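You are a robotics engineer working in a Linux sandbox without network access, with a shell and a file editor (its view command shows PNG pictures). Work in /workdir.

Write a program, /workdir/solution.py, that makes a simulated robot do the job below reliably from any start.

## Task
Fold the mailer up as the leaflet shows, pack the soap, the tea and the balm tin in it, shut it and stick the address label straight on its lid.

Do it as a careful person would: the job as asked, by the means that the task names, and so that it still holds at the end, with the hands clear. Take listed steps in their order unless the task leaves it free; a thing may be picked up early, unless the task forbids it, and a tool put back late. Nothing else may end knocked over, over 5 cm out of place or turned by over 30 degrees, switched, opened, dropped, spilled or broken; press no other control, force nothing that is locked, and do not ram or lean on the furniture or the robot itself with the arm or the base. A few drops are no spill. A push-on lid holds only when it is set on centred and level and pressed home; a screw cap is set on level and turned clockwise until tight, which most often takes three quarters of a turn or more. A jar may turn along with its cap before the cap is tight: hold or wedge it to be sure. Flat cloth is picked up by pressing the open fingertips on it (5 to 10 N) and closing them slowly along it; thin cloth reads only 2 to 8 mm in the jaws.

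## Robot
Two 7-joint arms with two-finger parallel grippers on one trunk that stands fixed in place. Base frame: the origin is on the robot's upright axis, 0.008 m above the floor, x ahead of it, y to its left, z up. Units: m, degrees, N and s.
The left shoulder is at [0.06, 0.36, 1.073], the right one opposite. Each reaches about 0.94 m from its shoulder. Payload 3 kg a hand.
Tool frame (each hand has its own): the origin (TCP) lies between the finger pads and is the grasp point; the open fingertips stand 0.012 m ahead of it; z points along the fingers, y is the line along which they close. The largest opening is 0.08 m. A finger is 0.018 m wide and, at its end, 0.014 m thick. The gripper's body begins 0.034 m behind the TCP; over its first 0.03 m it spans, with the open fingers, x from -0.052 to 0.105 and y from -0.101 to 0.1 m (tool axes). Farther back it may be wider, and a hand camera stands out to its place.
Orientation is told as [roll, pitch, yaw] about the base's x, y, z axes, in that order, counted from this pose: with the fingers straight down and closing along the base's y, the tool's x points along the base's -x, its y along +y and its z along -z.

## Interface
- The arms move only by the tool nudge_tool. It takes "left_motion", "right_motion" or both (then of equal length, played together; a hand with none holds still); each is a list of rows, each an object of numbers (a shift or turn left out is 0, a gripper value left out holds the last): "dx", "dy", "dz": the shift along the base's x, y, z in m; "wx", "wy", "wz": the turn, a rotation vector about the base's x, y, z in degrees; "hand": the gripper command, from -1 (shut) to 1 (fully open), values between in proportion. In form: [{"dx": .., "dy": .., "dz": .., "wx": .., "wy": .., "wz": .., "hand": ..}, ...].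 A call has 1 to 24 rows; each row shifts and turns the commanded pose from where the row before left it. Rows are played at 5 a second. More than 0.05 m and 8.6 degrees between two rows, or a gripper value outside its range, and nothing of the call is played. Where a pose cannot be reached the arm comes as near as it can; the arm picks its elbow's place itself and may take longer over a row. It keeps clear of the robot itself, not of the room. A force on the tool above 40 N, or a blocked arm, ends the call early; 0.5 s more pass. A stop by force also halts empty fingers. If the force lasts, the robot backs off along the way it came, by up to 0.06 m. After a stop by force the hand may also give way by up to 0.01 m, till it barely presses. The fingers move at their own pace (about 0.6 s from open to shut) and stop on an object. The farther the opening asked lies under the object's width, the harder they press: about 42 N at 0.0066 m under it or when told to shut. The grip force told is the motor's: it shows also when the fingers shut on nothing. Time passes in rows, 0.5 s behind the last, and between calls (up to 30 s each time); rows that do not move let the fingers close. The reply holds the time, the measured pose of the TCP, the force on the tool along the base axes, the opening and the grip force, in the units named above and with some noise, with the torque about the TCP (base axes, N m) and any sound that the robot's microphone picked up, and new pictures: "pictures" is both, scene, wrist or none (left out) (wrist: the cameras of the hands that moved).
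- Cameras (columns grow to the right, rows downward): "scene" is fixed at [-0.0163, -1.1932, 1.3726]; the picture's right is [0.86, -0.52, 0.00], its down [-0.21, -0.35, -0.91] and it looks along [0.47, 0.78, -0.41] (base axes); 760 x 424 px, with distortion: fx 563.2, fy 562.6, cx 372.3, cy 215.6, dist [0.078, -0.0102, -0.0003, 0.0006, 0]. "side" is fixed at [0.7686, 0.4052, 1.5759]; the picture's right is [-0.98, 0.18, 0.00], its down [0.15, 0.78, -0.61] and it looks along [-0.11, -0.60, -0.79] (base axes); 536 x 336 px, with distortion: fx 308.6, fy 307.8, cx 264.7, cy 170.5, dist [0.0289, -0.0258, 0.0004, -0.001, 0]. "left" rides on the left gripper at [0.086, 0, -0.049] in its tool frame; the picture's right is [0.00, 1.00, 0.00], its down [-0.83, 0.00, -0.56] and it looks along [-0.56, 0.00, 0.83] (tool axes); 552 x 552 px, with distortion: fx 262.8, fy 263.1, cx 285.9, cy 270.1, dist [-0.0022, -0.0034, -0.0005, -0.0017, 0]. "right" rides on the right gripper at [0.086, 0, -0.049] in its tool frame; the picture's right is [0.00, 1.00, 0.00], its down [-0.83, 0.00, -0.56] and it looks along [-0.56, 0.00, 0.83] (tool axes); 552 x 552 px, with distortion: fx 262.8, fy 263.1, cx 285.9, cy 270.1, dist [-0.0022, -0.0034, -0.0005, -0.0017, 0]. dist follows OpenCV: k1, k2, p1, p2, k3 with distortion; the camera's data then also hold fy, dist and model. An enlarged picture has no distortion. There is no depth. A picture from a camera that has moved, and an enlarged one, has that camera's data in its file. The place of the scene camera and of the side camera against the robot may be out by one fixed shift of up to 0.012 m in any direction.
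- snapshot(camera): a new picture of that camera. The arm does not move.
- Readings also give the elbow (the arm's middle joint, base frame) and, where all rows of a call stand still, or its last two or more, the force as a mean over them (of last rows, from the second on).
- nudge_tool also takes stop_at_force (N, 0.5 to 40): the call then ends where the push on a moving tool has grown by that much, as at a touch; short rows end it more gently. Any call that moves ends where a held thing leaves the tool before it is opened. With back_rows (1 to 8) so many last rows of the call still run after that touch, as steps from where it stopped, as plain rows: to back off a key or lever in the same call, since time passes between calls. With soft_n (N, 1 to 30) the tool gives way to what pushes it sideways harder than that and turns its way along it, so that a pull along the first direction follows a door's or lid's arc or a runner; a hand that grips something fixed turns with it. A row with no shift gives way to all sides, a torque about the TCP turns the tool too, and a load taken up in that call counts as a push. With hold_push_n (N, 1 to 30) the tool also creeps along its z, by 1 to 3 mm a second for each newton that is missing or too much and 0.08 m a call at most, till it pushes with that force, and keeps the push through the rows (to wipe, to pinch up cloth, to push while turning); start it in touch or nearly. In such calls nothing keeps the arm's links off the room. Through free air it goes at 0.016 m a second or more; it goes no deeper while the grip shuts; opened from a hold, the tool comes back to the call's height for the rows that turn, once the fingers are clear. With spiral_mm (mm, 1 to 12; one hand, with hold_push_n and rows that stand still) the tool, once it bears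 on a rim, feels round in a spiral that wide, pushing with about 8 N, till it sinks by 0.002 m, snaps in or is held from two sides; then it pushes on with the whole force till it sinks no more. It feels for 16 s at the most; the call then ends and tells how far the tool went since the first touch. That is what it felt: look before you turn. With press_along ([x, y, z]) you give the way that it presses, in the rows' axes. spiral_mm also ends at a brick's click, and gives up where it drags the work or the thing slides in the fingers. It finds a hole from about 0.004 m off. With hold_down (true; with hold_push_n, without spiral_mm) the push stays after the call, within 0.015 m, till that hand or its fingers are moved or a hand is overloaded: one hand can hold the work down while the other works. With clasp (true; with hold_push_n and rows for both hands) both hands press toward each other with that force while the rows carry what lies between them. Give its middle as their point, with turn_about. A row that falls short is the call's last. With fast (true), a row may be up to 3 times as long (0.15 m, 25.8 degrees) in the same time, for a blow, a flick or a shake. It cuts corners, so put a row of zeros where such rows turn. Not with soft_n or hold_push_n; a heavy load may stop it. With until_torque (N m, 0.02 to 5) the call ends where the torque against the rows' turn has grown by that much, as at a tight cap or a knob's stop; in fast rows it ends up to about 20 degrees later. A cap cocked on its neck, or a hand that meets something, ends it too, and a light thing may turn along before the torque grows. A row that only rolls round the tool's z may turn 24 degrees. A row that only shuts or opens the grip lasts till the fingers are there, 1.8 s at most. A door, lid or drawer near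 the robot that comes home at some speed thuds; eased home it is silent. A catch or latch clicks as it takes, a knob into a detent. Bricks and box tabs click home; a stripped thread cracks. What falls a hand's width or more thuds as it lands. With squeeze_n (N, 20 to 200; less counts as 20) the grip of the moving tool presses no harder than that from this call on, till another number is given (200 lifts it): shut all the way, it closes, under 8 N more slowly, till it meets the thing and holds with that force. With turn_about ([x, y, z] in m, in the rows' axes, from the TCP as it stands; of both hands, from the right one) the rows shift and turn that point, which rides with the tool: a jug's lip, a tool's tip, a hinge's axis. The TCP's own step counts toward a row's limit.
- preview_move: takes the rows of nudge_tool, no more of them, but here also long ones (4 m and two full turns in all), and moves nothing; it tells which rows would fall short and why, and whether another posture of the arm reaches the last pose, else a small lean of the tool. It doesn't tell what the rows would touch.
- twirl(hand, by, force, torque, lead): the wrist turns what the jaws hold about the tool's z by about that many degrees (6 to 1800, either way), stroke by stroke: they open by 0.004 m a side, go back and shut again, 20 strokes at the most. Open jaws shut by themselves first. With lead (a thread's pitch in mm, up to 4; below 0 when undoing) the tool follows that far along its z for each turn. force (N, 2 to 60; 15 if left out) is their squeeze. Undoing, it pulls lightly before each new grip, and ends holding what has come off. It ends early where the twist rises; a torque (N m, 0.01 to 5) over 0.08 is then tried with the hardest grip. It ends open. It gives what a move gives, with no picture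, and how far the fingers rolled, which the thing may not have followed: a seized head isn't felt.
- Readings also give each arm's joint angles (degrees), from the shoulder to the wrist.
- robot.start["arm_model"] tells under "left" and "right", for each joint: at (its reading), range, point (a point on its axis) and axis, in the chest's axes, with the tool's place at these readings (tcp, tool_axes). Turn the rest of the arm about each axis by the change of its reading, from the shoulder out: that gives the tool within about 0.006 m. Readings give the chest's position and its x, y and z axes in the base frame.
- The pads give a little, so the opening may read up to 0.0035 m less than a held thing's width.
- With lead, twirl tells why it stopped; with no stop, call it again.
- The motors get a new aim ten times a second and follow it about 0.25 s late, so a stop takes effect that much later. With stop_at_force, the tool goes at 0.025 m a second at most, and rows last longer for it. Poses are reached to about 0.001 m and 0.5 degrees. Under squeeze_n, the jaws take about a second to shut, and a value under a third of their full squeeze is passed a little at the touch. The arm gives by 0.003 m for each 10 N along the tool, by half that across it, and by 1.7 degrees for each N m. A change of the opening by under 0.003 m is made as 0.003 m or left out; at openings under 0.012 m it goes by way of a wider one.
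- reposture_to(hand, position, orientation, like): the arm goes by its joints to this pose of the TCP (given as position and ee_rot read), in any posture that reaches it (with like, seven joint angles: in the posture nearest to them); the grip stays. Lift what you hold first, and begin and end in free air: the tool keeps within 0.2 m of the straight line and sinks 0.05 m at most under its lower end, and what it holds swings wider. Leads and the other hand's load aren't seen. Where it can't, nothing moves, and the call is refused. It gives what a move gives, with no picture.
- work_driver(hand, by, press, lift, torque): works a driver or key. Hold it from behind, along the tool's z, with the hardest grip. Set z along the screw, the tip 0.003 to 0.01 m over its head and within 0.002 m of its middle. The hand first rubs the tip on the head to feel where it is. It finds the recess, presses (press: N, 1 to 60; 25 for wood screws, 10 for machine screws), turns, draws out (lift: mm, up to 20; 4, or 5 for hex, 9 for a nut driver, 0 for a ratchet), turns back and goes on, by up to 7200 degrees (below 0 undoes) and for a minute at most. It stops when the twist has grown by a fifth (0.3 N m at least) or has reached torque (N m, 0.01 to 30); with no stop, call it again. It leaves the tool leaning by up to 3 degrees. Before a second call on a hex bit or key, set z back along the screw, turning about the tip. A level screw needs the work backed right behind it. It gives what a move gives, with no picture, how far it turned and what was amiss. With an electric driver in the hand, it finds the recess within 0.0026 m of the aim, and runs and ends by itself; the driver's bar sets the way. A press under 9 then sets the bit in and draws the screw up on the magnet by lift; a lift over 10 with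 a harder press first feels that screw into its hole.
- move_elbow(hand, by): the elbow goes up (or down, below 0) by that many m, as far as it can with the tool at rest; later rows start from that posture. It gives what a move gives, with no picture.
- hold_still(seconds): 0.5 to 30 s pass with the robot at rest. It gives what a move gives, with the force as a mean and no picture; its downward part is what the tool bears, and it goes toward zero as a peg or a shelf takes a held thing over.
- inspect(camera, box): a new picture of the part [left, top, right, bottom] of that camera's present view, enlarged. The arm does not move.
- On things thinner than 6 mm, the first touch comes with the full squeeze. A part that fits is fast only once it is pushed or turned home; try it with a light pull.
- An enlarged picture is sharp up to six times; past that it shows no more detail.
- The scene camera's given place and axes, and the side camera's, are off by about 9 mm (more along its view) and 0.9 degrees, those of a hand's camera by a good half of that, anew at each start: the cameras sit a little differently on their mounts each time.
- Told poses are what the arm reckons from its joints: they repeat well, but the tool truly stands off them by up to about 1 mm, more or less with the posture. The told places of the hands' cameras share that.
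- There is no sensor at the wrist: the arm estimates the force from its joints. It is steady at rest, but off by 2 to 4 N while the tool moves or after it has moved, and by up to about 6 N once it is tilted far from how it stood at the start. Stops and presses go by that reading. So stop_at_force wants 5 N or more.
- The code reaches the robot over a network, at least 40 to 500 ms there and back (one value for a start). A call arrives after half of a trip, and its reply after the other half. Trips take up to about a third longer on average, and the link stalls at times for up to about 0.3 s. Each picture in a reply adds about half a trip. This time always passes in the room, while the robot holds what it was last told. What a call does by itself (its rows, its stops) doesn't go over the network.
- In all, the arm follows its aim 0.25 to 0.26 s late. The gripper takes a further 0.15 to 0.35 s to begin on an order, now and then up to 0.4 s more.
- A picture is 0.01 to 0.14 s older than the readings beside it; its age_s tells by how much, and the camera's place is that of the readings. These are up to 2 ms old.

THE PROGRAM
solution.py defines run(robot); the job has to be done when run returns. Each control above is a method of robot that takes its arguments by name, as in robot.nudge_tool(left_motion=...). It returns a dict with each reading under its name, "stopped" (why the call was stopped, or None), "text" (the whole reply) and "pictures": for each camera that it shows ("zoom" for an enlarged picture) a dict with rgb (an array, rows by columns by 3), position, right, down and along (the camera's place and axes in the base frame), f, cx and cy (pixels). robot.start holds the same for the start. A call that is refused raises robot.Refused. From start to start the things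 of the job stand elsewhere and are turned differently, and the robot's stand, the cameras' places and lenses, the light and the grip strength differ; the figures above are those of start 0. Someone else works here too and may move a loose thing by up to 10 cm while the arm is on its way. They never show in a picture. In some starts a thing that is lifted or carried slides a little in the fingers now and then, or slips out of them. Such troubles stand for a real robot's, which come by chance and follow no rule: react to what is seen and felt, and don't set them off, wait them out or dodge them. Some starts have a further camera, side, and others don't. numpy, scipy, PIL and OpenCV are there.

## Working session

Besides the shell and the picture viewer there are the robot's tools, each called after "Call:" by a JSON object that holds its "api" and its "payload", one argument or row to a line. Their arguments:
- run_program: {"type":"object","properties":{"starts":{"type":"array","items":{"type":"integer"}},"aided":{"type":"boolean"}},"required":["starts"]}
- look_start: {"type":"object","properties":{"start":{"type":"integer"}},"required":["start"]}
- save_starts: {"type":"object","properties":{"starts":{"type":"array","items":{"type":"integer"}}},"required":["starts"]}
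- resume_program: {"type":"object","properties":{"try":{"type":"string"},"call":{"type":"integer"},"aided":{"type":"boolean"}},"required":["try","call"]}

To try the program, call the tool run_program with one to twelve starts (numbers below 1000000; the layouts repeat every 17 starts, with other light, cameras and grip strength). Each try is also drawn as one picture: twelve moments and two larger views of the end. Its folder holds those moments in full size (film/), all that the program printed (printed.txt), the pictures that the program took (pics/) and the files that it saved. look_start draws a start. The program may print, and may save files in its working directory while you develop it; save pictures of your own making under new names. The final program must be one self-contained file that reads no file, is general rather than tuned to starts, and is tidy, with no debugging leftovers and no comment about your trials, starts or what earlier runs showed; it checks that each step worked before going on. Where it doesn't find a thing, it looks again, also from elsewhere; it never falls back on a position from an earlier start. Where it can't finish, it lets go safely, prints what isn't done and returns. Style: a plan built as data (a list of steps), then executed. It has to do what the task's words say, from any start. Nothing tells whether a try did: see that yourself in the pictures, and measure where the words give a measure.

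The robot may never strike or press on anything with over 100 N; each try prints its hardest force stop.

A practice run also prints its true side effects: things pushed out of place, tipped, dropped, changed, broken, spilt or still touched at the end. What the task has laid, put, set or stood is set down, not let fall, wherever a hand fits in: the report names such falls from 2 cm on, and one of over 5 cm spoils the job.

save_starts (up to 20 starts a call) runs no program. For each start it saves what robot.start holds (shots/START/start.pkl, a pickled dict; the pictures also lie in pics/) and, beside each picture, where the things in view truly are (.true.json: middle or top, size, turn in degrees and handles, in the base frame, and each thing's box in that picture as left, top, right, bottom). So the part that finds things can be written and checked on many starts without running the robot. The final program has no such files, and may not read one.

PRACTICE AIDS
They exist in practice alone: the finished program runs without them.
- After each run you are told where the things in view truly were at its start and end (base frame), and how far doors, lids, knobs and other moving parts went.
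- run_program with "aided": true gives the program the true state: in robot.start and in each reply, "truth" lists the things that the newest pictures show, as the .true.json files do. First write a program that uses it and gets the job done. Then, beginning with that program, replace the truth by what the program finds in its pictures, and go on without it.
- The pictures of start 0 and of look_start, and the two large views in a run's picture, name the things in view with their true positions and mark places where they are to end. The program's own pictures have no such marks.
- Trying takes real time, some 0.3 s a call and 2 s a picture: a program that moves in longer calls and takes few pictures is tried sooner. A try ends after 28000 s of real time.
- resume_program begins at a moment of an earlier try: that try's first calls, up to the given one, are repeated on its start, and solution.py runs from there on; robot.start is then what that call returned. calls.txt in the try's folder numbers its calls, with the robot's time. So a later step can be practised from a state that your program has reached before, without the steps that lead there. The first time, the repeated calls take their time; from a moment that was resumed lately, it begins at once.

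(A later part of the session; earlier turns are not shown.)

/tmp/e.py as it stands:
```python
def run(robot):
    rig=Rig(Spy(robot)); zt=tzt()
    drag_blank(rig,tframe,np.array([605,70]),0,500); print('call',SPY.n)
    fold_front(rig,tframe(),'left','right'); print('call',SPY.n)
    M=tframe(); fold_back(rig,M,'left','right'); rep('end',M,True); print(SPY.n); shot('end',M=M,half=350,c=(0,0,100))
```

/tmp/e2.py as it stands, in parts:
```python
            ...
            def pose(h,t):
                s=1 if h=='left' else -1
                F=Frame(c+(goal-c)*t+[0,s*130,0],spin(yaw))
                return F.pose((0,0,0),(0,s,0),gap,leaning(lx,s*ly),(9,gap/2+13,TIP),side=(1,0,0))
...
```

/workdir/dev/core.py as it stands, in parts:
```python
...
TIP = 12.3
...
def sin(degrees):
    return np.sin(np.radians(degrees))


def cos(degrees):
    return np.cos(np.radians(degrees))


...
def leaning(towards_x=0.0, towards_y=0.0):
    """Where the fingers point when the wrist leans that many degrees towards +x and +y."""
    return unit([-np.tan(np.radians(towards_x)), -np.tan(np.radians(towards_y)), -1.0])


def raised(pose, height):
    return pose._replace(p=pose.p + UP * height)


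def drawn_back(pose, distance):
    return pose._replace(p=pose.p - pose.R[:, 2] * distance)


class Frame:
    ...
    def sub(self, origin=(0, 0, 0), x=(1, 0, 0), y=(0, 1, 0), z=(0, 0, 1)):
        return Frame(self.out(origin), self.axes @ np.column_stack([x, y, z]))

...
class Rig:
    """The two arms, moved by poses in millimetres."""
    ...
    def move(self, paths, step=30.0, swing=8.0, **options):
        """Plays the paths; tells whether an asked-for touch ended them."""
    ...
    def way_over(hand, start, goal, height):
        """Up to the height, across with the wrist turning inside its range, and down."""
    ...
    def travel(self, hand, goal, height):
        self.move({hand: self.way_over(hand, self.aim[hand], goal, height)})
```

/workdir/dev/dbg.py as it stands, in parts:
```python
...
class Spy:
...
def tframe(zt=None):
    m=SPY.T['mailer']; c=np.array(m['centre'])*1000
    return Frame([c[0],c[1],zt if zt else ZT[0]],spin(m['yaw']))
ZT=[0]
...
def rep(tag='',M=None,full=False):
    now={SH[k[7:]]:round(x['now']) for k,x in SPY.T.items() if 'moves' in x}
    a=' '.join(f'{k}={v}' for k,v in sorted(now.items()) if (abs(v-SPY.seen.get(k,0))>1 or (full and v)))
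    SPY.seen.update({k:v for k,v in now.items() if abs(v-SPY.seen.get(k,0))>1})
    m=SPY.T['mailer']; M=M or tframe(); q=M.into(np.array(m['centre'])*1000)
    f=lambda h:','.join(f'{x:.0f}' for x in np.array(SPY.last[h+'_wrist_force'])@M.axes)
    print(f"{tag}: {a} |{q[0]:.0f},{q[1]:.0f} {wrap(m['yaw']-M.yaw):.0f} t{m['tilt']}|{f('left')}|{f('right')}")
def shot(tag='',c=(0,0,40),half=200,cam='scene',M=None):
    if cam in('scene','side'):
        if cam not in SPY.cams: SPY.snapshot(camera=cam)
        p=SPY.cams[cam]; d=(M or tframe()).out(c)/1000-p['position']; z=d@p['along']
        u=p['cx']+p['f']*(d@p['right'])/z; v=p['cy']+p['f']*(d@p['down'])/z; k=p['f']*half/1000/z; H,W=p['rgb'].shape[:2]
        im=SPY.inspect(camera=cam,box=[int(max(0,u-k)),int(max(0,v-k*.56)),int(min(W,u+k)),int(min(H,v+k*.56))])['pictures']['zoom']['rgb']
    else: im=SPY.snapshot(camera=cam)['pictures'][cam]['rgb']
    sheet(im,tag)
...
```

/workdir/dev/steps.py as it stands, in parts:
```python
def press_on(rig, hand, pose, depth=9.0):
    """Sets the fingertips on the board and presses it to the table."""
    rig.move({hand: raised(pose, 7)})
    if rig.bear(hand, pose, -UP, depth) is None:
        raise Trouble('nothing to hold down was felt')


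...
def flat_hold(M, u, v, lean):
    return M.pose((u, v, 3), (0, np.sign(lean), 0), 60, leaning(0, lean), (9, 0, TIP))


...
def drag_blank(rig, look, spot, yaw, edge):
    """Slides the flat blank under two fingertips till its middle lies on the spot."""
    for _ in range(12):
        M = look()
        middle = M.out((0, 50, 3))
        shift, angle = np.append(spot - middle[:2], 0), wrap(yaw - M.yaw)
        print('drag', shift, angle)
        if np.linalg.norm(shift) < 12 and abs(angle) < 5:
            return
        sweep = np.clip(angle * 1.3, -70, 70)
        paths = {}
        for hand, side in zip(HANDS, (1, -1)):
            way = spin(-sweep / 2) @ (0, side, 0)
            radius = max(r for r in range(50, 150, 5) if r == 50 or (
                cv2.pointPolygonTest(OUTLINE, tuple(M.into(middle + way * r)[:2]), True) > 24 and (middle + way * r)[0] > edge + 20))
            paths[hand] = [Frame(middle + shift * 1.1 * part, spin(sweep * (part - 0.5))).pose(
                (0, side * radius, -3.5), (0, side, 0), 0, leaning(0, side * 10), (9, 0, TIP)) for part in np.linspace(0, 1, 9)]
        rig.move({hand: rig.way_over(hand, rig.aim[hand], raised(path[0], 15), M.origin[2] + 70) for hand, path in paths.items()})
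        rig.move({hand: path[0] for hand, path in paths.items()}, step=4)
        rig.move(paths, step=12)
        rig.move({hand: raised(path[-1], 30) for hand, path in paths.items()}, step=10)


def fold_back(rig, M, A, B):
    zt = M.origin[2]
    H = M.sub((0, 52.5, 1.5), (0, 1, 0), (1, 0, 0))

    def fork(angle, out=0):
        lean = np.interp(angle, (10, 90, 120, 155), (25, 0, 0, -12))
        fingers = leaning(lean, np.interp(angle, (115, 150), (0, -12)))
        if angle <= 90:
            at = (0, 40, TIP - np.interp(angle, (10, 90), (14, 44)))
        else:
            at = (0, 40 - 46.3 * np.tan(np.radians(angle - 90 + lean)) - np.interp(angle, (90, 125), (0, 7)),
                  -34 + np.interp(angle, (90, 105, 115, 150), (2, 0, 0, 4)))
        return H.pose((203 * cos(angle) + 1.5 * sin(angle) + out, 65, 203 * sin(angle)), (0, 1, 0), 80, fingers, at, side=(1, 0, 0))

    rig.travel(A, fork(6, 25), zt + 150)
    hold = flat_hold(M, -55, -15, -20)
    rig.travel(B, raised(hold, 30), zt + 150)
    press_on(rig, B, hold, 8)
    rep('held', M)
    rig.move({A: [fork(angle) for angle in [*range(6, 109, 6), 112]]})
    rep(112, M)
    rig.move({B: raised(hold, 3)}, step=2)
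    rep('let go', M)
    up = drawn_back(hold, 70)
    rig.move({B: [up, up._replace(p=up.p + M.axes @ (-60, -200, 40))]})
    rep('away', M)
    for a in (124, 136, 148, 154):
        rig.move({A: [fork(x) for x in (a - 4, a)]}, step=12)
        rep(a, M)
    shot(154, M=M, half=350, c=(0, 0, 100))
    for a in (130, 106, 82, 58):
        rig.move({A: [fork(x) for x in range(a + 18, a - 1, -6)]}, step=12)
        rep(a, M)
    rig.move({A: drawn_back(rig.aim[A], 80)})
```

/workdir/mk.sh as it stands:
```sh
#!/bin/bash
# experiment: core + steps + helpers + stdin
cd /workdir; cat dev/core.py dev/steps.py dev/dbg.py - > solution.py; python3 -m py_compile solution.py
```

Call:
{"api": "run_program", "payload": {
  "starts": [15],
  "aided": true
}}

```text
start 15: the program ran to its end; ended at 315 s after 144 calls; force stops 8, the hardest at 40 N; side effects: none; picture: runs/034_start15/film.png
truly, at the start (base frame, m): mailer middle [0.647, -0.155, 0.733], turned -1.0 degrees; soap middle [0.563, 0.153, 0.743], turned -77.0 degrees; mailer inside top [0.648, -0.151, 0.735], turned -1.0 degrees; tea middle [0.764, 0.209, 0.743], turned -60.0 degrees; balm tin middle [0.639, -0.331, 0.742], turned 17.0 degrees; address label middle [0.814, -0.453, 0.807], turned -118.0 degrees; mailer left front ear middle [0.524, -0.232, 0.733], turned to -0.0 degrees (shut 90.0, open 0.0); mailer left inner wall middle [0.455, -0.153, 0.733], turned to -0.0 degrees (shut 90.0, open 0.0); mailer left wall top middle [0.486, -0.153, 0.733], turned to -0.0 degrees (shut 90.0, open 0.0); mailer left outer wall middle [0.516, -0.153, 0.733], turned to -0.0 degrees (shut 90.0, open 0.0); mailer left lid wing middle [0.538, 0.005, 0.733], turned to 0.0 degrees (shut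 90.0, open 0.0); mailer left back ear middle [0.526, -0.075, 0.733], turned to 0.0 degrees (shut 90.0, open 0.0); mailer front wall middle [0.646, -0.235, 0.733], turned to -0.0 degrees (shut 90.0, open 0.0); mailer tuck flap middle [0.651, 0.078, 0.733], turned to -0.0 degrees (shut 90.0, open 0.0); mailer lid middle [0.65, 0.003, 0.733], turned to -0.0 degrees (shut 90.0, open 0.0); mailer back wall middle [0.649, -0.075, 0.733], turned to -0.0 degrees (shut 90.0, open 0.0)
truly, at the end (base frame, m): mailer middle [0.643, -0.182, 0.733], turned 1.0 degrees; soap middle [0.559, 0.171, 0.743], turned -77.0 degrees; mailer inside top [0.643, -0.178, 0.735], turned 1.0 degrees; tea middle [0.764, 0.209, 0.743], turned -60.0 degrees; balm tin middle [0.639, -0.331, 0.742], turned 17.0 degrees; address label middle [0.814, -0.453, 0.807], turned -118.0 degrees; mailer lid middle [0.64, -0.023, 0.733], turned to 0.0 degrees (shut 90.0, open 0.0); mailer front wall middle [0.645, -0.262, 0.733], turned to -0.0 degrees (shut 90.0, open 0.0); mailer tuck flap middle [0.639, 0.051, 0.733], turned to 0.1 degrees (shut 90.0, open 0.0); mailer left lid wing middle [0.528, -0.025, 0.733], turned to 0.3 degrees (shut 90.0, open 0.0); mailer back wall middle [0.642, -0.102, 0.733], turned to -0.0 degrees (shut 90.0, open 0.0); mailer left front ear middle [0.522, -0.263, 0.733], turned to 0.1 degrees (shut 90.0, open 0.0); mailer left back ear middle [0.519, -0.105, 0.733], turned to 0.1 degrees (shut 90.0, open 0.0); mailer left outer wall middle [0.512, -0.184, 0.733], turned to 0.0 degrees (shut 90.0, open 0.0); mailer right lid wing middle [0.752, -0.021, 0.733], turned to 0.1 degrees (shut 90.0, open 0.0); mailer right front ear middle [0.767, -0.258, 0.733], turned to 0.1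 degrees (shut 90.0, open 0.0)
truly, parts that move: mailer left front ear turns from 90 (shut) to 0 (open) degrees: -0 at the start, -0 to 0.1 on the way, 0.1 at the end; mailer left inner wall turns from 90 (shut) to 0 (open) degrees: -0 at the start, -0 to -0 on the way, -0 at the end; mailer left wall top turns from 90 (shut) to 0 (open) degrees: -0 at the start, -0 to -0 on the way, -0 at the end; mailer left outer wall turns from 90 (shut) to 0 (open) degrees: -0 at the start, -0 to -0 on the way, 0 at the end; mailer left lid wing turns from 90 (shut) to 0 (open) degrees: 0 at the start, 0 to 0.3 on the way, 0.3 at the end; mailer left back ear turns from 90 (shut) to 0 (open) degrees: 0 at the start, 0 to 0.1 on the way, 0.1 at the end; mailer front wall turns from 90 (shut) to 0 (open) degrees: -0 at the start, -0 to -0 on the way, -0 at the end; mailer tuck flap turns from 90 (shut) to 0 (open) degrees: -0 at the start, -0 to 0.1 on the way, 0.1 at the end
lean y ['0r40', '2r40', '4r40', '11r40'] 0.92
yawed ['9r40', '10r40'] 0.83
lean x [] 0.93
corner [] 0.96
flat ['3r40', '4l40'] 0.91
open lean [] 0.85
```

```bash
cd /workdir
python3 - <<'EOF'
s=open('dev/steps.py').read()
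s=s.replace("(0, side * radius, -3.5), (0, side, 0), 0, leaning(0, side * 10), (9, 0, TIP)) for","(0, side * radius, -3), (0, side, 0), 16, leaning(-10, side * 10), (9, 21, TIP), (-1, 0, 0)) for")
open('dev/steps.py','w').write(s)
EOF
./mk.sh < /tmp/e.py
```

```text
(no output)
```

Call:
{"api": "run_program", "payload": {
  "starts": [15],
  "aided": true
}}

```text
start 15: the program ran to its end; ended at 99 s after 49 calls; force stops 0; side effects: none; picture: runs/035_start15/film.png
truly, at the start (base frame, m): mailer middle [0.647, -0.155, 0.733], turned -1.0 degrees; soap middle [0.563, 0.153, 0.743], turned -77.0 degrees; mailer inside top [0.648, -0.151, 0.735], turned -1.0 degrees; tea middle [0.764, 0.209, 0.743], turned -60.0 degrees; balm tin middle [0.639, -0.331, 0.742], turned 17.0 degrees; address label middle [0.814, -0.453, 0.807], turned -118.0 degrees; mailer left front ear middle [0.524, -0.232, 0.733], turned to -0.0 degrees (shut 90.0, open 0.0); mailer left inner wall middle [0.455, -0.153, 0.733], turned to -0.0 degrees (shut 90.0, open 0.0); mailer left wall top middle [0.486, -0.153, 0.733], turned to -0.0 degrees (shut 90.0, open 0.0); mailer left outer wall middle [0.516, -0.153, 0.733], turned to -0.0 degrees (shut 90.0, open 0.0); mailer left lid wing middle [0.538, 0.005, 0.733], turned to 0.0 degrees (shut 90.0, open 0.0); mailer left back ear middle [0.526, -0.075, 0.733], turned to 0.0 degrees (shut 90.0, open 0.0); mailer front wall middle [0.646, -0.235, 0.733], turned to -0.0 degrees (shut 90.0, open 0.0); mailer tuck flap middle [0.651, 0.078, 0.733], turned to -0.0 degrees (shut 90.0, open 0.0); mailer lid middle [0.65, 0.003, 0.733], turned to -0.0 degrees (shut 90.0, open 0.0); mailer back wall middle [0.649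, -0.075, 0.733], turned to -0.0 degrees (shut 90.0, open 0.0)
truly, at the end (base frame, m): mailer middle [0.503, -0.185, 0.749], turned -35.0 degrees; soap middle [0.495, 0.296, 0.743], turned -45.0 degrees; mailer inside top [0.506, -0.182, 0.749], turned -35.0 degrees; tea middle [0.772, 0.238, 0.743], turned -84.0 degrees; balm tin middle [0.629, -0.346, 0.742], turned 19.0 degrees; address label middle [0.814, -0.453, 0.807], turned -118.0 degrees; mailer front wall middle [0.474, -0.227, 0.792], turned to 69.8 degrees (shut 90.0, open 0.0); mailer right front ear middle [0.574, -0.298, 0.791], turned to -0.9 degrees (shut 90.0, open 0.0); mailer left front ear middle [0.373, -0.157, 0.791], turned to -0.9 degrees (shut 90.0, open 0.0); mailer back wall middle [0.548, -0.121, 0.733], turned to 17.6 degrees (shut 90.0, open 0.0); mailer right outer wall middle [0.61, -0.26, 0.749], turned to 0.2 degrees (shut 90.0, open 0.0); mailer left outer wall middle [0.396, -0.11, 0.749], turned to -0.2 degrees (shut 90.0, open 0.0); mailer right wall top middle [0.636, -0.278, 0.75], turned to 0.0 degrees (shut 90.0, open 0.0); mailer lid middle [0.587, -0.065, 0.763], turned to 36.1 degrees (shut 90.0, open 0.0); mailer right back ear middle [0.647, -0.193, 0.734], turned to 0.2 degrees (shut 90.0, open 0.0); mailer left wall top middle [0.37, -0.092, 0.749], turned to -0.0 degrees (shut 90.0, open 0.0)
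truly, parts that move: mailer left front ear turns from 90 (shut) to 0 (open) degrees: -0 at the start, -6.3 to 0.1 on the way, -0.9 at the end; mailer left inner wall turns from 90 (shut) to 0 (open) degrees: -0 at the start, -0 to -0 on the way, -0 at the end; mailer left wall top turns from 90 (shut) to 0 (open) degrees: -0 at the start, -0 to -0 on the way, -0 at the end; mailer left outer wall turns from 90 (shut) to 0 (open) degrees: -0 at the start, -0.2 to 3.8 on the way, -0.2 at the end; mailer left lid wing turns from 90 (shut) to 0 (open) degrees: 0 at the start, 0 to 0.1 on the way, 0.1 at the end; mailer left back ear turns from 90 (shut) to 0 (open) degrees: 0 at the start, 0 to 0.2 on the way, 0.2 at the end; mailer front wall turns from 90 (shut) to 0 (open) degrees: -0 at the start, -0 to 138.5 on the way, 69.8 at the end; mailer tuck flap turns from 90 (shut) to 0 (open) degrees: -0 at the start, -0 to 4.3 on the way, 1.4 at the end
drag [-42.9 175.    0. ] 1.0
drag [-17.   1.   0.] 0.0
drag [0. 0. 0.] 0.0
call 9
in 0.1 1.2068530836227183:  |0,0 0 t0|-5,2,26|-2,-11,1
up: B=32 F=8 LO=4 RO=4 |0,0 0 t32|-5,4,25|1,-10,4
off: B=11 F=1 LO=2 |0,0 0 t11|-4,3,25|0,1,1
F1: F=29 RO=1 |0,0 0 t0|-4,4,24|-0,-0,1
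F2: F=138 LFe=-6 LO=0 RFe=-6 |0,0 0 t0|-6,3,26|-3,-7,10
F: F=70 LFe=-1 RFe=-1 |0,0 0 t3|1,3,0|1,0,-1
call 31
held:  |0,-1 0 t0|2,1,0|-5,-4,20
112: B=44 Lid=86 Tk=4 |1,-2 0 t0|-1,5,-1|-3,-2,19
let go: B=29 F=74 Lid=83 |-4,-41 -12 t0|-0,4,-0|1,-0,-0
away: B=19 F=70 Lid=43 Tk=2 |-63,-142 -31 t0|2,2,-0|-0,1,0
124:  |-66,-146 -33 t0|1,2,-0|-1,1,0
136:  |-88,-161 -39 t5|-1,3,3|-1,0,0
148:  |-105,-185 -41 t15|1,2,1|-1,0,0
154: Lid=36 RW=-2 |-105,-210 -35 t18|2,1,3|-1,0,0
130:  |-105,-210 -35 t17|1,1,2|-1,0,0
106:  |-105,-210 -35 t17|2,1,-1|-0,0,-1
82:  |-105,-210 -35 t17|2,-1,-0|-0,-0,-1
58:  |-105,-210 -35 t17|3,0,1|-0,-0,-0
end: B=18 F=70 LFe=-1 Lid=36 RFe=-1 RW=-2 Tk=1 |-105,-210 -35 t17|2,1,-0|-0,-0,-0
48
```

```bash
cd /workdir; python3 - <<'EOF'
s=open('dev/steps.py').read()
a=s.index("def fold_back")
s=s[:a]+'''def fold_back(rig, M, A, B):
    zt = M.origin[2]
    H = M.sub((0, 52.5, 1.5), (0, 1, 0), (1, 0, 0))

    def pad(angle, out=0):
        return H.pose((203 * cos(angle) + out, 0, 204 * sin(angle)), (0, -1, 0), 40, leaning(30), (0, 20, 0), side=(1, 0, 0))

    def tip(out, height):
        lean = np.interp(out, (-35, 0, 40, 150), (29, 44, 40, 29))
        return H.pose((out, 22, height), (1, 0, 0), 50, leaning(lean), (-8.5, 0, TIP))

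    def push(angle):
        return tip(44 * cos(angle) + 1.5 * sin(angle), 44 * sin(angle) - 1.5 * cos(angle))

    rig.travel(A, pad(5.5, 25), zt + 150)
    hold = flat_hold(M, -22, -28, -27)
    rig.travel(B, drawn_back(hold, 10), zt + 150)
    press_on(rig, B, hold, 9)
    rep('held', M)
    rig.move({A: [pad(angle) for angle in [5.5, *range(10, 81, 7)]]})
    rep(80, M)
    rig.move({A: [pad(angle) for angle in range(73, 20, -7)] + [pad(20, 70)]})
    rep('rest', M)
    rig.move({A: rig.way_over(A, rig.aim[A], tip(235, 12), zt + 70)})
    for out, h in ((150, 12), (80, 25), (40, 35)):
        rig.move({A: tip(out, h)}, step=15)
        rep(out, M)
    for a in (90, 110, 130, 140, 150):
        rig.move({A: [push(a-5), push(a)]}, step=8)
        rep(a, M)
    shot(154, M=M, half=350, c=(0, 0, 100), cam='side')
    rig.move({A: [push(angle) for angle in range(140, 89, -10)] + [tip(40, 35), tip(150, 30)]}, step=15)
    rep('rest', M)
    rig.move({B: [raised(hold, 5), drawn_back(hold, 100)]}, step=15)
'''
open('dev/steps.py','w').write(s)
EOF
./mk.sh <<'EOF'
def run(robot):
    rig=Rig(Spy(robot)); ZT[0]=731.6
    M=tframe(); fold_back(rig,M,'left','right'); rep('end',M,True); print(SPY.n); shot('end',M=M,half=350,c=(0,0,100),cam='side')
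EOF
cat runs/035_start15/calls.txt | sed -n 29,33p
```

```text
29 60.7 s nudge_tool
30 63.4 s nudge_tool
31 64.9 s nudge_tool
32 69.1 s nudge_tool
33 71.6 s nudge_tool
```

Call:
{"api": "resume_program", "payload": {
  "try": "035_start15",
  "call": 31,
  "aided": true
}}

```text
start 15: the program crashed; ended at 85 s after 8 calls; force stops 1, the hardest at 60 N; side effects: order box is still touched; picture: runs/036_start15/film.png
truly, at the start (base frame, m): mailer middle [0.647, -0.155, 0.733], turned -1.0 degrees; soap middle [0.563, 0.153, 0.743], turned -77.0 degrees; mailer inside top [0.648, -0.151, 0.735], turned -1.0 degrees; tea middle [0.764, 0.209, 0.743], turned -60.0 degrees; balm tin middle [0.639, -0.331, 0.742], turned 17.0 degrees; address label middle [0.814, -0.453, 0.807], turned -118.0 degrees; mailer left front ear middle [0.524, -0.232, 0.733], turned to -0.0 degrees (shut 90.0, open 0.0); mailer left inner wall middle [0.455, -0.153, 0.733], turned to -0.0 degrees (shut 90.0, open 0.0); mailer left wall top middle [0.486, -0.153, 0.733], turned to -0.0 degrees (shut 90.0, open 0.0); mailer left outer wall middle [0.516, -0.153, 0.733], turned to -0.0 degrees (shut 90.0, open 0.0); mailer left lid wing middle [0.538, 0.005, 0.733], turned to 0.0 degrees (shut 90.0, open 0.0); mailer left back ear middle [0.526, -0.075, 0.733], turned to 0.0 degrees (shut 90.0, open 0.0); mailer front wall middle [0.646, -0.235, 0.733], turned to -0.0 degrees (shut 90.0, open 0.0); mailer tuck flap middle [0.651, 0.078, 0.733], turned to -0.0 degrees (shut 90.0, open 0.0); mailer lid middle [0.65, 0.003, 0.733], turned to -0.0 degrees (shut 90.0, open 0.0); mailer back wall middle [0.649, -0.075, 0.733], turned to -0.0 degrees (shut 90.0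, open 0.0)
truly, at the end (base frame, m): mailer middle [0.609, 0.02, 0.733], turned 0.0 degrees; soap middle [0.495, 0.296, 0.743], turned -45.0 degrees; mailer inside top [0.609, 0.024, 0.735], turned 0.0 degrees; tea middle [0.772, 0.238, 0.743], turned -84.0 degrees; balm tin middle [0.639, -0.331, 0.742], turned 17.0 degrees; address label middle [0.814, -0.453, 0.807], turned -118.0 degrees; mailer front wall middle [0.609, -0.042, 0.759], turned to 69.5 degrees (shut 90.0, open 0.0); mailer tuck flap middle [0.609, 0.237, 0.808], turned to 1.0 degrees (shut 90.0, open 0.0); mailer back wall middle [0.609, 0.098, 0.745], turned to 24.8 degrees (shut 90.0, open 0.0); mailer left front ear middle [0.486, -0.042, 0.758], turned to -0.9 degrees (shut 90.0, open 0.0); mailer left outer wall middle [0.478, 0.02, 0.733], turned to 0.1 degrees (shut 90.0, open 0.0); mailer lid middle [0.609, 0.169, 0.777], turned to -0.8 degrees (shut 90.0, open 0.0); mailer left back ear middle [0.486, 0.096, 0.744], turned to 0.2 degrees (shut 90.0, open 0.0); mailer left wall top middle [0.447, 0.02, 0.733], turned to -0.0 degrees (shut 90.0, open 0.0); mailer right front ear middle [0.731, -0.042, 0.758], turned to -0.9 degrees (shut 90.0, open 0.0); mailer right lid wing middle [0.721, 0.169, 0.777], turned to 0.1 degrees (shut 90.0, open 0.0)
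truly, parts that move: mailer left front ear turns from 90 (shut) to 0 (open) degrees: -0 at the start, -6.3 to 0.1 on the way, -0.9 at the end; mailer left inner wall turns from 90 (shut) to 0 (open) degrees: -0 at the start, -0 to -0 on the way, -0 at the end; mailer left wall top turns from 90 (shut) to 0 (open) degrees: -0 at the start, -0 to -0 on the way, -0 at the end; mailer left outer wall turns from 90 (shut) to 0 (open) degrees: -0 at the start, -0 to 3.8 on the way, 0.1 at the end; mailer left lid wing turns from 90 (shut) to 0 (open) degrees: 0 at the start, 0 to 0.1 on the way, 0.1 at the end; mailer left back ear turns from 90 (shut) to 0 (open) degrees: 0 at the start, 0 to 0.2 on the way, 0.2 at the end; mailer front wall turns from 90 (shut) to 0 (open) degrees: -0 at the start, -0 to 138.5 on the way, 69.5 at the end; mailer tuck flap turns from 90 (shut) to 0 (open) degrees: -0 at the start, -0 to 3.1 on the way, 1 at the end
held: B=9 F=70 |0,-1 0 t0|2,1,1|-5,-3,20
80: B=73 Lid=11 Tk=3 |0,-1 0 t0|1,4,1|-5,-2,21
rest: B=24 Lid=-1 Tk=1 |0,-1 0 t0|4,0,3|-5,-4,22
  >>8 stopped in row 5 (right hand): the force on the tool passed its limit at 60 N (the readings are from after the stop); the commande
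Traceback (most recent call last):
  File "solution.py", line 365, in run
    M=tframe(); fold_back(rig,M,'left','right'); rep('end',M,True); print(SPY.n); shot('end',M=M,half=350,c=(0,0,100),cam='side')
                ~~~~~~~~~^^^^^^^^^^^^^^^^^^^^^^
  File "solution.py", line 307, in fold_back
    rig.move({A: tip(out, h)}, step=15)
    ~~~~~~~~^^^^^^^^^^^^^^^^^^^^^^^^^^^
  File "solution.py", line 151, in move
    raise Trouble(self.reply['stopped'])
<run_path>.Trouble: stopped in row 5 (right hand): the force on the tool passed its limit at 60 N (the readings are from after the stop); the commanded pose is now the measured one
```

```bash
cd /workdir; python3 - <<'EOF'
s=open('dev/steps.py').read()
s=s.replace("(-35, 0, 40, 150), (29, 44, 40, 29)","(-35, 0, 40, 110, 170), (29, 44, 40, 29, 15)").replace("range(10, 81, 7)","range(10, 95, 7)").replace("[pad(angle) for angle in range(73, 20, -7)] + [pad(20, 70)]})","[pad(angle) for angle in range(87, 20, -7)] + [pad(20, 70)]}, step=15)")
s=s.replace("tip(235, 12)","tip(235, 5)").replace("((150, 12), (80, 25), (40, 35))","((150, 5), (80, 15), (40, 35))")
open('dev/steps.py','w').write(s)
EOF
./mk.sh <<'EOF'
def run(robot):
    rig=Rig(Spy(robot)); ZT[0]=731.6
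    M=tframe(); fold_back(rig,M,'left','right'); rep('end',M,True); print(SPY.n); shot('end',M=M,half=350,c=(0,0,100),cam='side')
EOF
```

```text
(no output)
```

Call:
{"api": "resume_program", "payload": {
  "try": "035_start15",
  "call": 31,
  "aided": true
}}

```text
start 15: the program crashed; ended at 90 s after 10 calls; force stops 1, the hardest at 40 N; side effects: order box is still touched; order box flap is still touched; picture: runs/037_start15/film.png
truly, at the start (base frame, m): mailer middle [0.647, -0.155, 0.733], turned -1.0 degrees; soap middle [0.563, 0.153, 0.743], turned -77.0 degrees; mailer inside top [0.648, -0.151, 0.735], turned -1.0 degrees; tea middle [0.764, 0.209, 0.743], turned -60.0 degrees; balm tin middle [0.639, -0.331, 0.742], turned 17.0 degrees; address label middle [0.814, -0.453, 0.807], turned -118.0 degrees; mailer left front ear middle [0.524, -0.232, 0.733], turned to -0.0 degrees (shut 90.0, open 0.0); mailer left inner wall middle [0.455, -0.153, 0.733], turned to -0.0 degrees (shut 90.0, open 0.0); mailer left wall top middle [0.486, -0.153, 0.733], turned to -0.0 degrees (shut 90.0, open 0.0); mailer left outer wall middle [0.516, -0.153, 0.733], turned to -0.0 degrees (shut 90.0, open 0.0); mailer left lid wing middle [0.538, 0.005, 0.733], turned to 0.0 degrees (shut 90.0, open 0.0); mailer left back ear middle [0.526, -0.075, 0.733], turned to 0.0 degrees (shut 90.0, open 0.0); mailer front wall middle [0.646, -0.235, 0.733], turned to -0.0 degrees (shut 90.0, open 0.0); mailer tuck flap middle [0.651, 0.078, 0.733], turned to -0.0 degrees (shut 90.0, open 0.0); mailer lid middle [0.65, 0.003, 0.733], turned to -0.0 degrees (shut 90.0, open 0.0); mailer back wall middle [0.649, -0.075, 0.733], turned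 to -0.0 degrees (shut 90.0, open 0.0)
truly, at the end (base frame, m): mailer middle [0.609, 0.024, 0.733], turned 0.0 degrees; soap middle [0.495, 0.296, 0.743], turned -45.0 degrees; mailer inside top [0.609, 0.028, 0.735], turned 0.0 degrees; tea middle [0.772, 0.238, 0.743], turned -84.0 degrees; address label middle [0.814, -0.453, 0.807], turned -118.0 degrees; mailer front wall middle [0.609, -0.038, 0.759], turned to 69.5 degrees (shut 90.0, open 0.0); mailer lid middle [0.608, 0.16, 0.799], turned to -0.3 degrees (shut 90.0, open 0.0); mailer back wall middle [0.609, 0.098, 0.751], turned to 38.7 degrees (shut 90.0, open 0.0); mailer tuck flap middle [0.608, 0.218, 0.845], turned to -1.4 degrees (shut 90.0, open 0.0); mailer left front ear middle [0.486, -0.038, 0.758], turned to -0.9 degrees (shut 90.0, open 0.0); mailer left outer wall middle [0.478, 0.024, 0.733], turned to 0.1 degrees (shut 90.0, open 0.0); mailer right lid wing middle [0.72, 0.16, 0.8], turned to 0.1 degrees (shut 90.0, open 0.0); mailer left back ear middle [0.486, 0.097, 0.75], turned to 0.2 degrees (shut 90.0, open 0.0); mailer left wall top middle [0.447, 0.024, 0.733], turned to -0.0 degrees (shut 90.0, open 0.0); mailer right front ear middle [0.732, -0.037, 0.758], turned to -0.9 degrees (shut 90.0, open 0.0); mailer right outer wall middle [0.74, 0.024, 0.733], turned to 0.1 degrees (shut 90.0, open 0.0)
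truly, parts that move: mailer left front ear turns from 90 (shut) to 0 (open) degrees: -0 at the start, -0.9 to -0 on the way, -0.9 at the end; mailer left inner wall turns from 90 (shut) to 0 (open) degrees: -0 at the start, -0 to -0 on the way, -0 at the end; mailer left wall top turns from 90 (shut) to 0 (open) degrees: -0 at the start, -0 to -0 on the way, -0 at the end; mailer left outer wall turns from 90 (shut) to 0 (open) degrees: -0 at the start, -0 to 0.1 on the way, 0.1 at the end; mailer left lid wing turns from 90 (shut) to 0 (open) degrees: 0 at the start, 0 to 0.1 on the way, 0.1 at the end; mailer left back ear turns from 90 (shut) to 0 (open) degrees: 0 at the start, 0 to 0.2 on the way, 0.2 at the end; mailer front wall turns from 90 (shut) to 0 (open) degrees: -0 at the start, -0 to 70.1 on the way, 69.5 at the end; mailer tuck flap turns from 90 (shut) to 0 (open) degrees: -0 at the start, -1.4 to 3 on the way, -1.4 at the end
held: B=9 F=70 |0,-1 0 t0|2,1,1|-5,-3,20
80: B=88 Lid=10 Tk=3 |0,-1 0 t0|3,2,2|-4,-2,20
rest: B=28 Lid=-2 Tk=1 |0,0 0 t0|2,1,2|-4,-2,21
150: B=38 Lid=0 |1,-1 0 t0|2,2,0|-3,-1,20
  >>10 stopped in row 2 (right hand): the force on the tool passed its limit at 40 N (the readings are from after the stop); the commande
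Traceback (most recent call last):
  File "solution.py", line 365, in run
    M=tframe(); fold_back(rig,M,'left','right'); rep('end',M,True); print(SPY.n); shot('end',M=M,half=350,c=(0,0,100),cam='side')
                ~~~~~~~~~^^^^^^^^^^^^^^^^^^^^^^
  File "solution.py", line 307, in fold_back
    rig.move({A: tip(out, h)}, step=15)
    ~~~~~~~~^^^^^^^^^^^^^^^^^^^^^^^^^^^
  File "solution.py", line 151, in move
    raise Trouble(self.reply['stopped'])
<run_path>.Trouble: stopped in row 2 (right hand): the force on the tool passed its limit at 40 N (the readings are from after the stop); the commanded pose is now the measured one
```

```bash
cd /workdir && ls && cat mk.sh && cat dev/core.py
```

```text
__pycache__
dev
mk.sh
pics
runs
shots
solution.py
start0
tools
#!/bin/bash
# experiment: core + steps + helpers + stdin
cd /workdir; cat dev/core.py dev/steps.py dev/dbg.py - > solution.py; python3 -m py_compile solution.py
from collections import namedtuple

import cv2
import numpy as np
from scipy.optimize import least_squares
from scipy.spatial.transform import Rotation

HANDS = ('left', 'right')
OTHER = {'left': 'right', 'right': 'left'}
DOWNWARD = np.diag([-1.0, 1.0, -1.0])
UP = np.array([0.0, 0.0, 1.0])
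TIP = 12.3
TWIST_RANGE = {'left': (-250.0, 110.0), 'right': (-110.0, 250.0)}

Pose = namedtuple('Pose', 'p R gap')


class Trouble(Exception):
    """A step did not come off."""


def sin(degrees):
    return np.sin(np.radians(degrees))


def cos(degrees):
    return np.cos(np.radians(degrees))


def wrap(degrees, period=360.0):
    return (degrees + period / 2) % period - period / 2


def heading(vector):
    return float(np.degrees(np.arctan2(vector[1], vector[0])))


def unit(vector):
    vector = np.asarray(vector, float)
    return vector / np.linalg.norm(vector)


def turn(rotation_vector):
    return Rotation.from_rotvec(rotation_vector, degrees=True).as_matrix()


def spin(degrees):
    return turn(UP * degrees)


def turn_between(start, end):
    return Rotation.from_matrix(end @ start.T).as_rotvec(degrees=True)


def axes_from(z, x):
    z = unit(z)
    x = unit(np.asarray(x, float) - z * np.dot(z, x))
    return np.column_stack([x, np.cross(z, x), z])


def leaning(towards_x=0.0, towards_y=0.0):
    """Where the fingers point when the wrist leans that many degrees towards +x and +y."""
    return unit([-np.tan(np.radians(towards_x)), -np.tan(np.radians(towards_y)), -1.0])


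def raised(pose, height):
    return pose._replace(p=pose.p + UP * height)


def drawn_back(pose, distance):
    return pose._replace(p=pose.p - pose.R[:, 2] * distance)


class Frame:
    """An origin and three axes in the base frame; the axes may be mirrored."""

    def __init__(self, origin, axes):
        self.origin, self.axes = np.asarray(origin, float), np.asarray(axes, float)

    @property
    def yaw(self):
        return heading(self.axes[:, 0])

    def out(self, points):
        return self.origin + np.asarray(points, float) @ self.axes.T

    def into(self, points):
        return (np.asarray(points, float) - self.origin) @ self.axes

    def sub(self, origin=(0, 0, 0), x=(1, 0, 0), y=(0, 1, 0), z=(0, 0, 1)):
        return Frame(self.out(origin), self.axes @ np.column_stack([x, y, z]))

    def pose(self, point, camera, gap, fingers=(0, 0, -1), at=(0, 0, TIP), side=None):
        """The hand with its point `at` on `point`; `at` counts its y towards `side`."""
        R = axes_from(self.axes @ fingers, self.axes @ camera)
        at = np.array(at, float)
        if side is not None:
            at[1] *= np.sign(R[:, 1] @ (self.axes @ side))
        return Pose(self.out(point) - R @ at, R, gap)


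class Rig:
    """The two arms, moved by poses in millimetres."""

    def __init__(self, robot):
        self.robot, self.reply = robot, robot.start
        self.aim = {hand: self.measured(hand) for hand in HANDS}
        self.heard = ''

    def measured(self, hand):
        R = Rotation.from_euler('xyz', self.reply[hand + '_ee_rot'], degrees=True).as_matrix() @ DOWNWARD
        return Pose(np.array(self.reply[hand + '_position']) * 1000, R, self.gap(hand))

    def gap(self, hand):
        return self.reply[hand + '_gripper_width'] * 1000

    def force(self, hand):
        return np.array(self.reply[hand + '_wrist_force'])

    def rows(self, paths, step, swing):
        """Rows through the poses, both hands in step, and where the rounded rows end."""
        rows, ends = {hand: [] for hand in paths}, {hand: self.aim[hand] for hand in paths}
        for index in range(max(map(len, paths.values()))):
            goals = {hand: path[min(index, len(path) - 1)] for hand, path in paths.items()}
            count = int(np.ceil(max(max(np.linalg.norm(goal.p - ends[hand].p) / step, 1,
                                        np.linalg.norm(turn_between(ends[hand].R, goal.R)) / swing)
                                    for hand, goal in goals.items())))
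            for hand, goal in goals.items():
                for left in range(count, 0, -1):
                    end = ends[hand]
                    shift = np.round((goal.p - end.p) / left, 1)
                    twist = np.round(turn_between(end.R, goal.R) / left, 1)
                    values = [*(shift / 1000), *twist, np.clip(goal.gap / 40 - 1, -1, 1)]
                    rows[hand].append(dict(zip(('dx', 'dy', 'dz', 'wx', 'wy', 'wz', 'hand'), map(float, values))))
                    ends[hand] = Pose(end.p + shift, turn(twist) @ end.R, goal.gap)
        return rows, ends

    def move(self, paths, step=30.0, swing=8.0, **options):
        """Plays the paths; tells whether an asked-for touch ended them."""
        paths = {hand: [path] if isinstance(path, Pose) else path for hand, path in paths.items()}
        rows, ends = self.rows(paths, step, swing)
        for first in range(0, max(map(len, rows.values())), 24):
            motions = {hand + '_motion': part[first:first + 24] for hand, part in rows.items()}
            self.reply = self.robot.nudge_tool(**motions, **options)
            self.heard += self.reply['text']
            if self.reply['stopped']:
                for hand in paths:
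                    self.aim[hand] = self.measured(hand)._replace(gap=self.aim[hand].gap)
                if 'stop_at_force' in options:
                    return True
                raise Trouble(self.reply['stopped'])
        self.aim.update(ends)
        return False

    def grip(self, hand, gap, **options):
        self.move({hand: [self.aim[hand]._replace(gap=gap)] * 2}, **options)

    def bear(self, hand, pose, way, lag, reach=6.0):
        """Pushes along `way` from the pose till the arm gives by `lag` (about 2 N a millimetre).

        Tells how far past the pose it met something, or None where it met nothing within `reach`.
        """
        depth = lag
        for _ in range(12):
            self.move({hand: pose._replace(p=pose.p + way * depth)}, step=4)
            met = (self.measured(hand).p - pose.p) @ way
            if abs(depth - met - lag) < 0.6:
                return met
            if met > reach:
                break
            depth = met + lag
        return None

    @staticmethod
    def way_over(hand, start, goal, height):
        """Up to the height, across with the wrist turning inside its range, and down."""
        parts = []
        for pose in (start, goal):
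            axis = np.cross(-UP, pose.R[:, 2])
            tilt = axis / max(np.linalg.norm(axis), 1e-9) * np.degrees(np.arccos(np.clip(-pose.R[2, 2], -1, 1)))
            low = TWIST_RANGE[hand][0]
            parts.append((tilt, (heading(-(turn(-tilt) @ pose.R)[:, 0]) - low) % 360 + low))
        (tilt0, twist0), (tilt1, twist1) = parts
        above = [np.array([*pose.p[:2], max(pose.p[2], height)]) for pose in (start, goal)]
        path = [start._replace(p=above[0])]
        for part in np.linspace(0, 1, int(abs(twist1 - twist0) // 60) + 2)[1:]:
            R = turn(tilt0 + (tilt1 - tilt0) * part) @ spin(twist0 + (twist1 - twist0) * part) @ DOWNWARD
            path.append(Pose(above[0] + (above[1] - above[0]) * part, R, goal.gap))
        return path + [goal]

    def travel(self, hand, goal, height):
        self.move({hand: self.way_over(hand, self.aim[hand], goal, height)})
```

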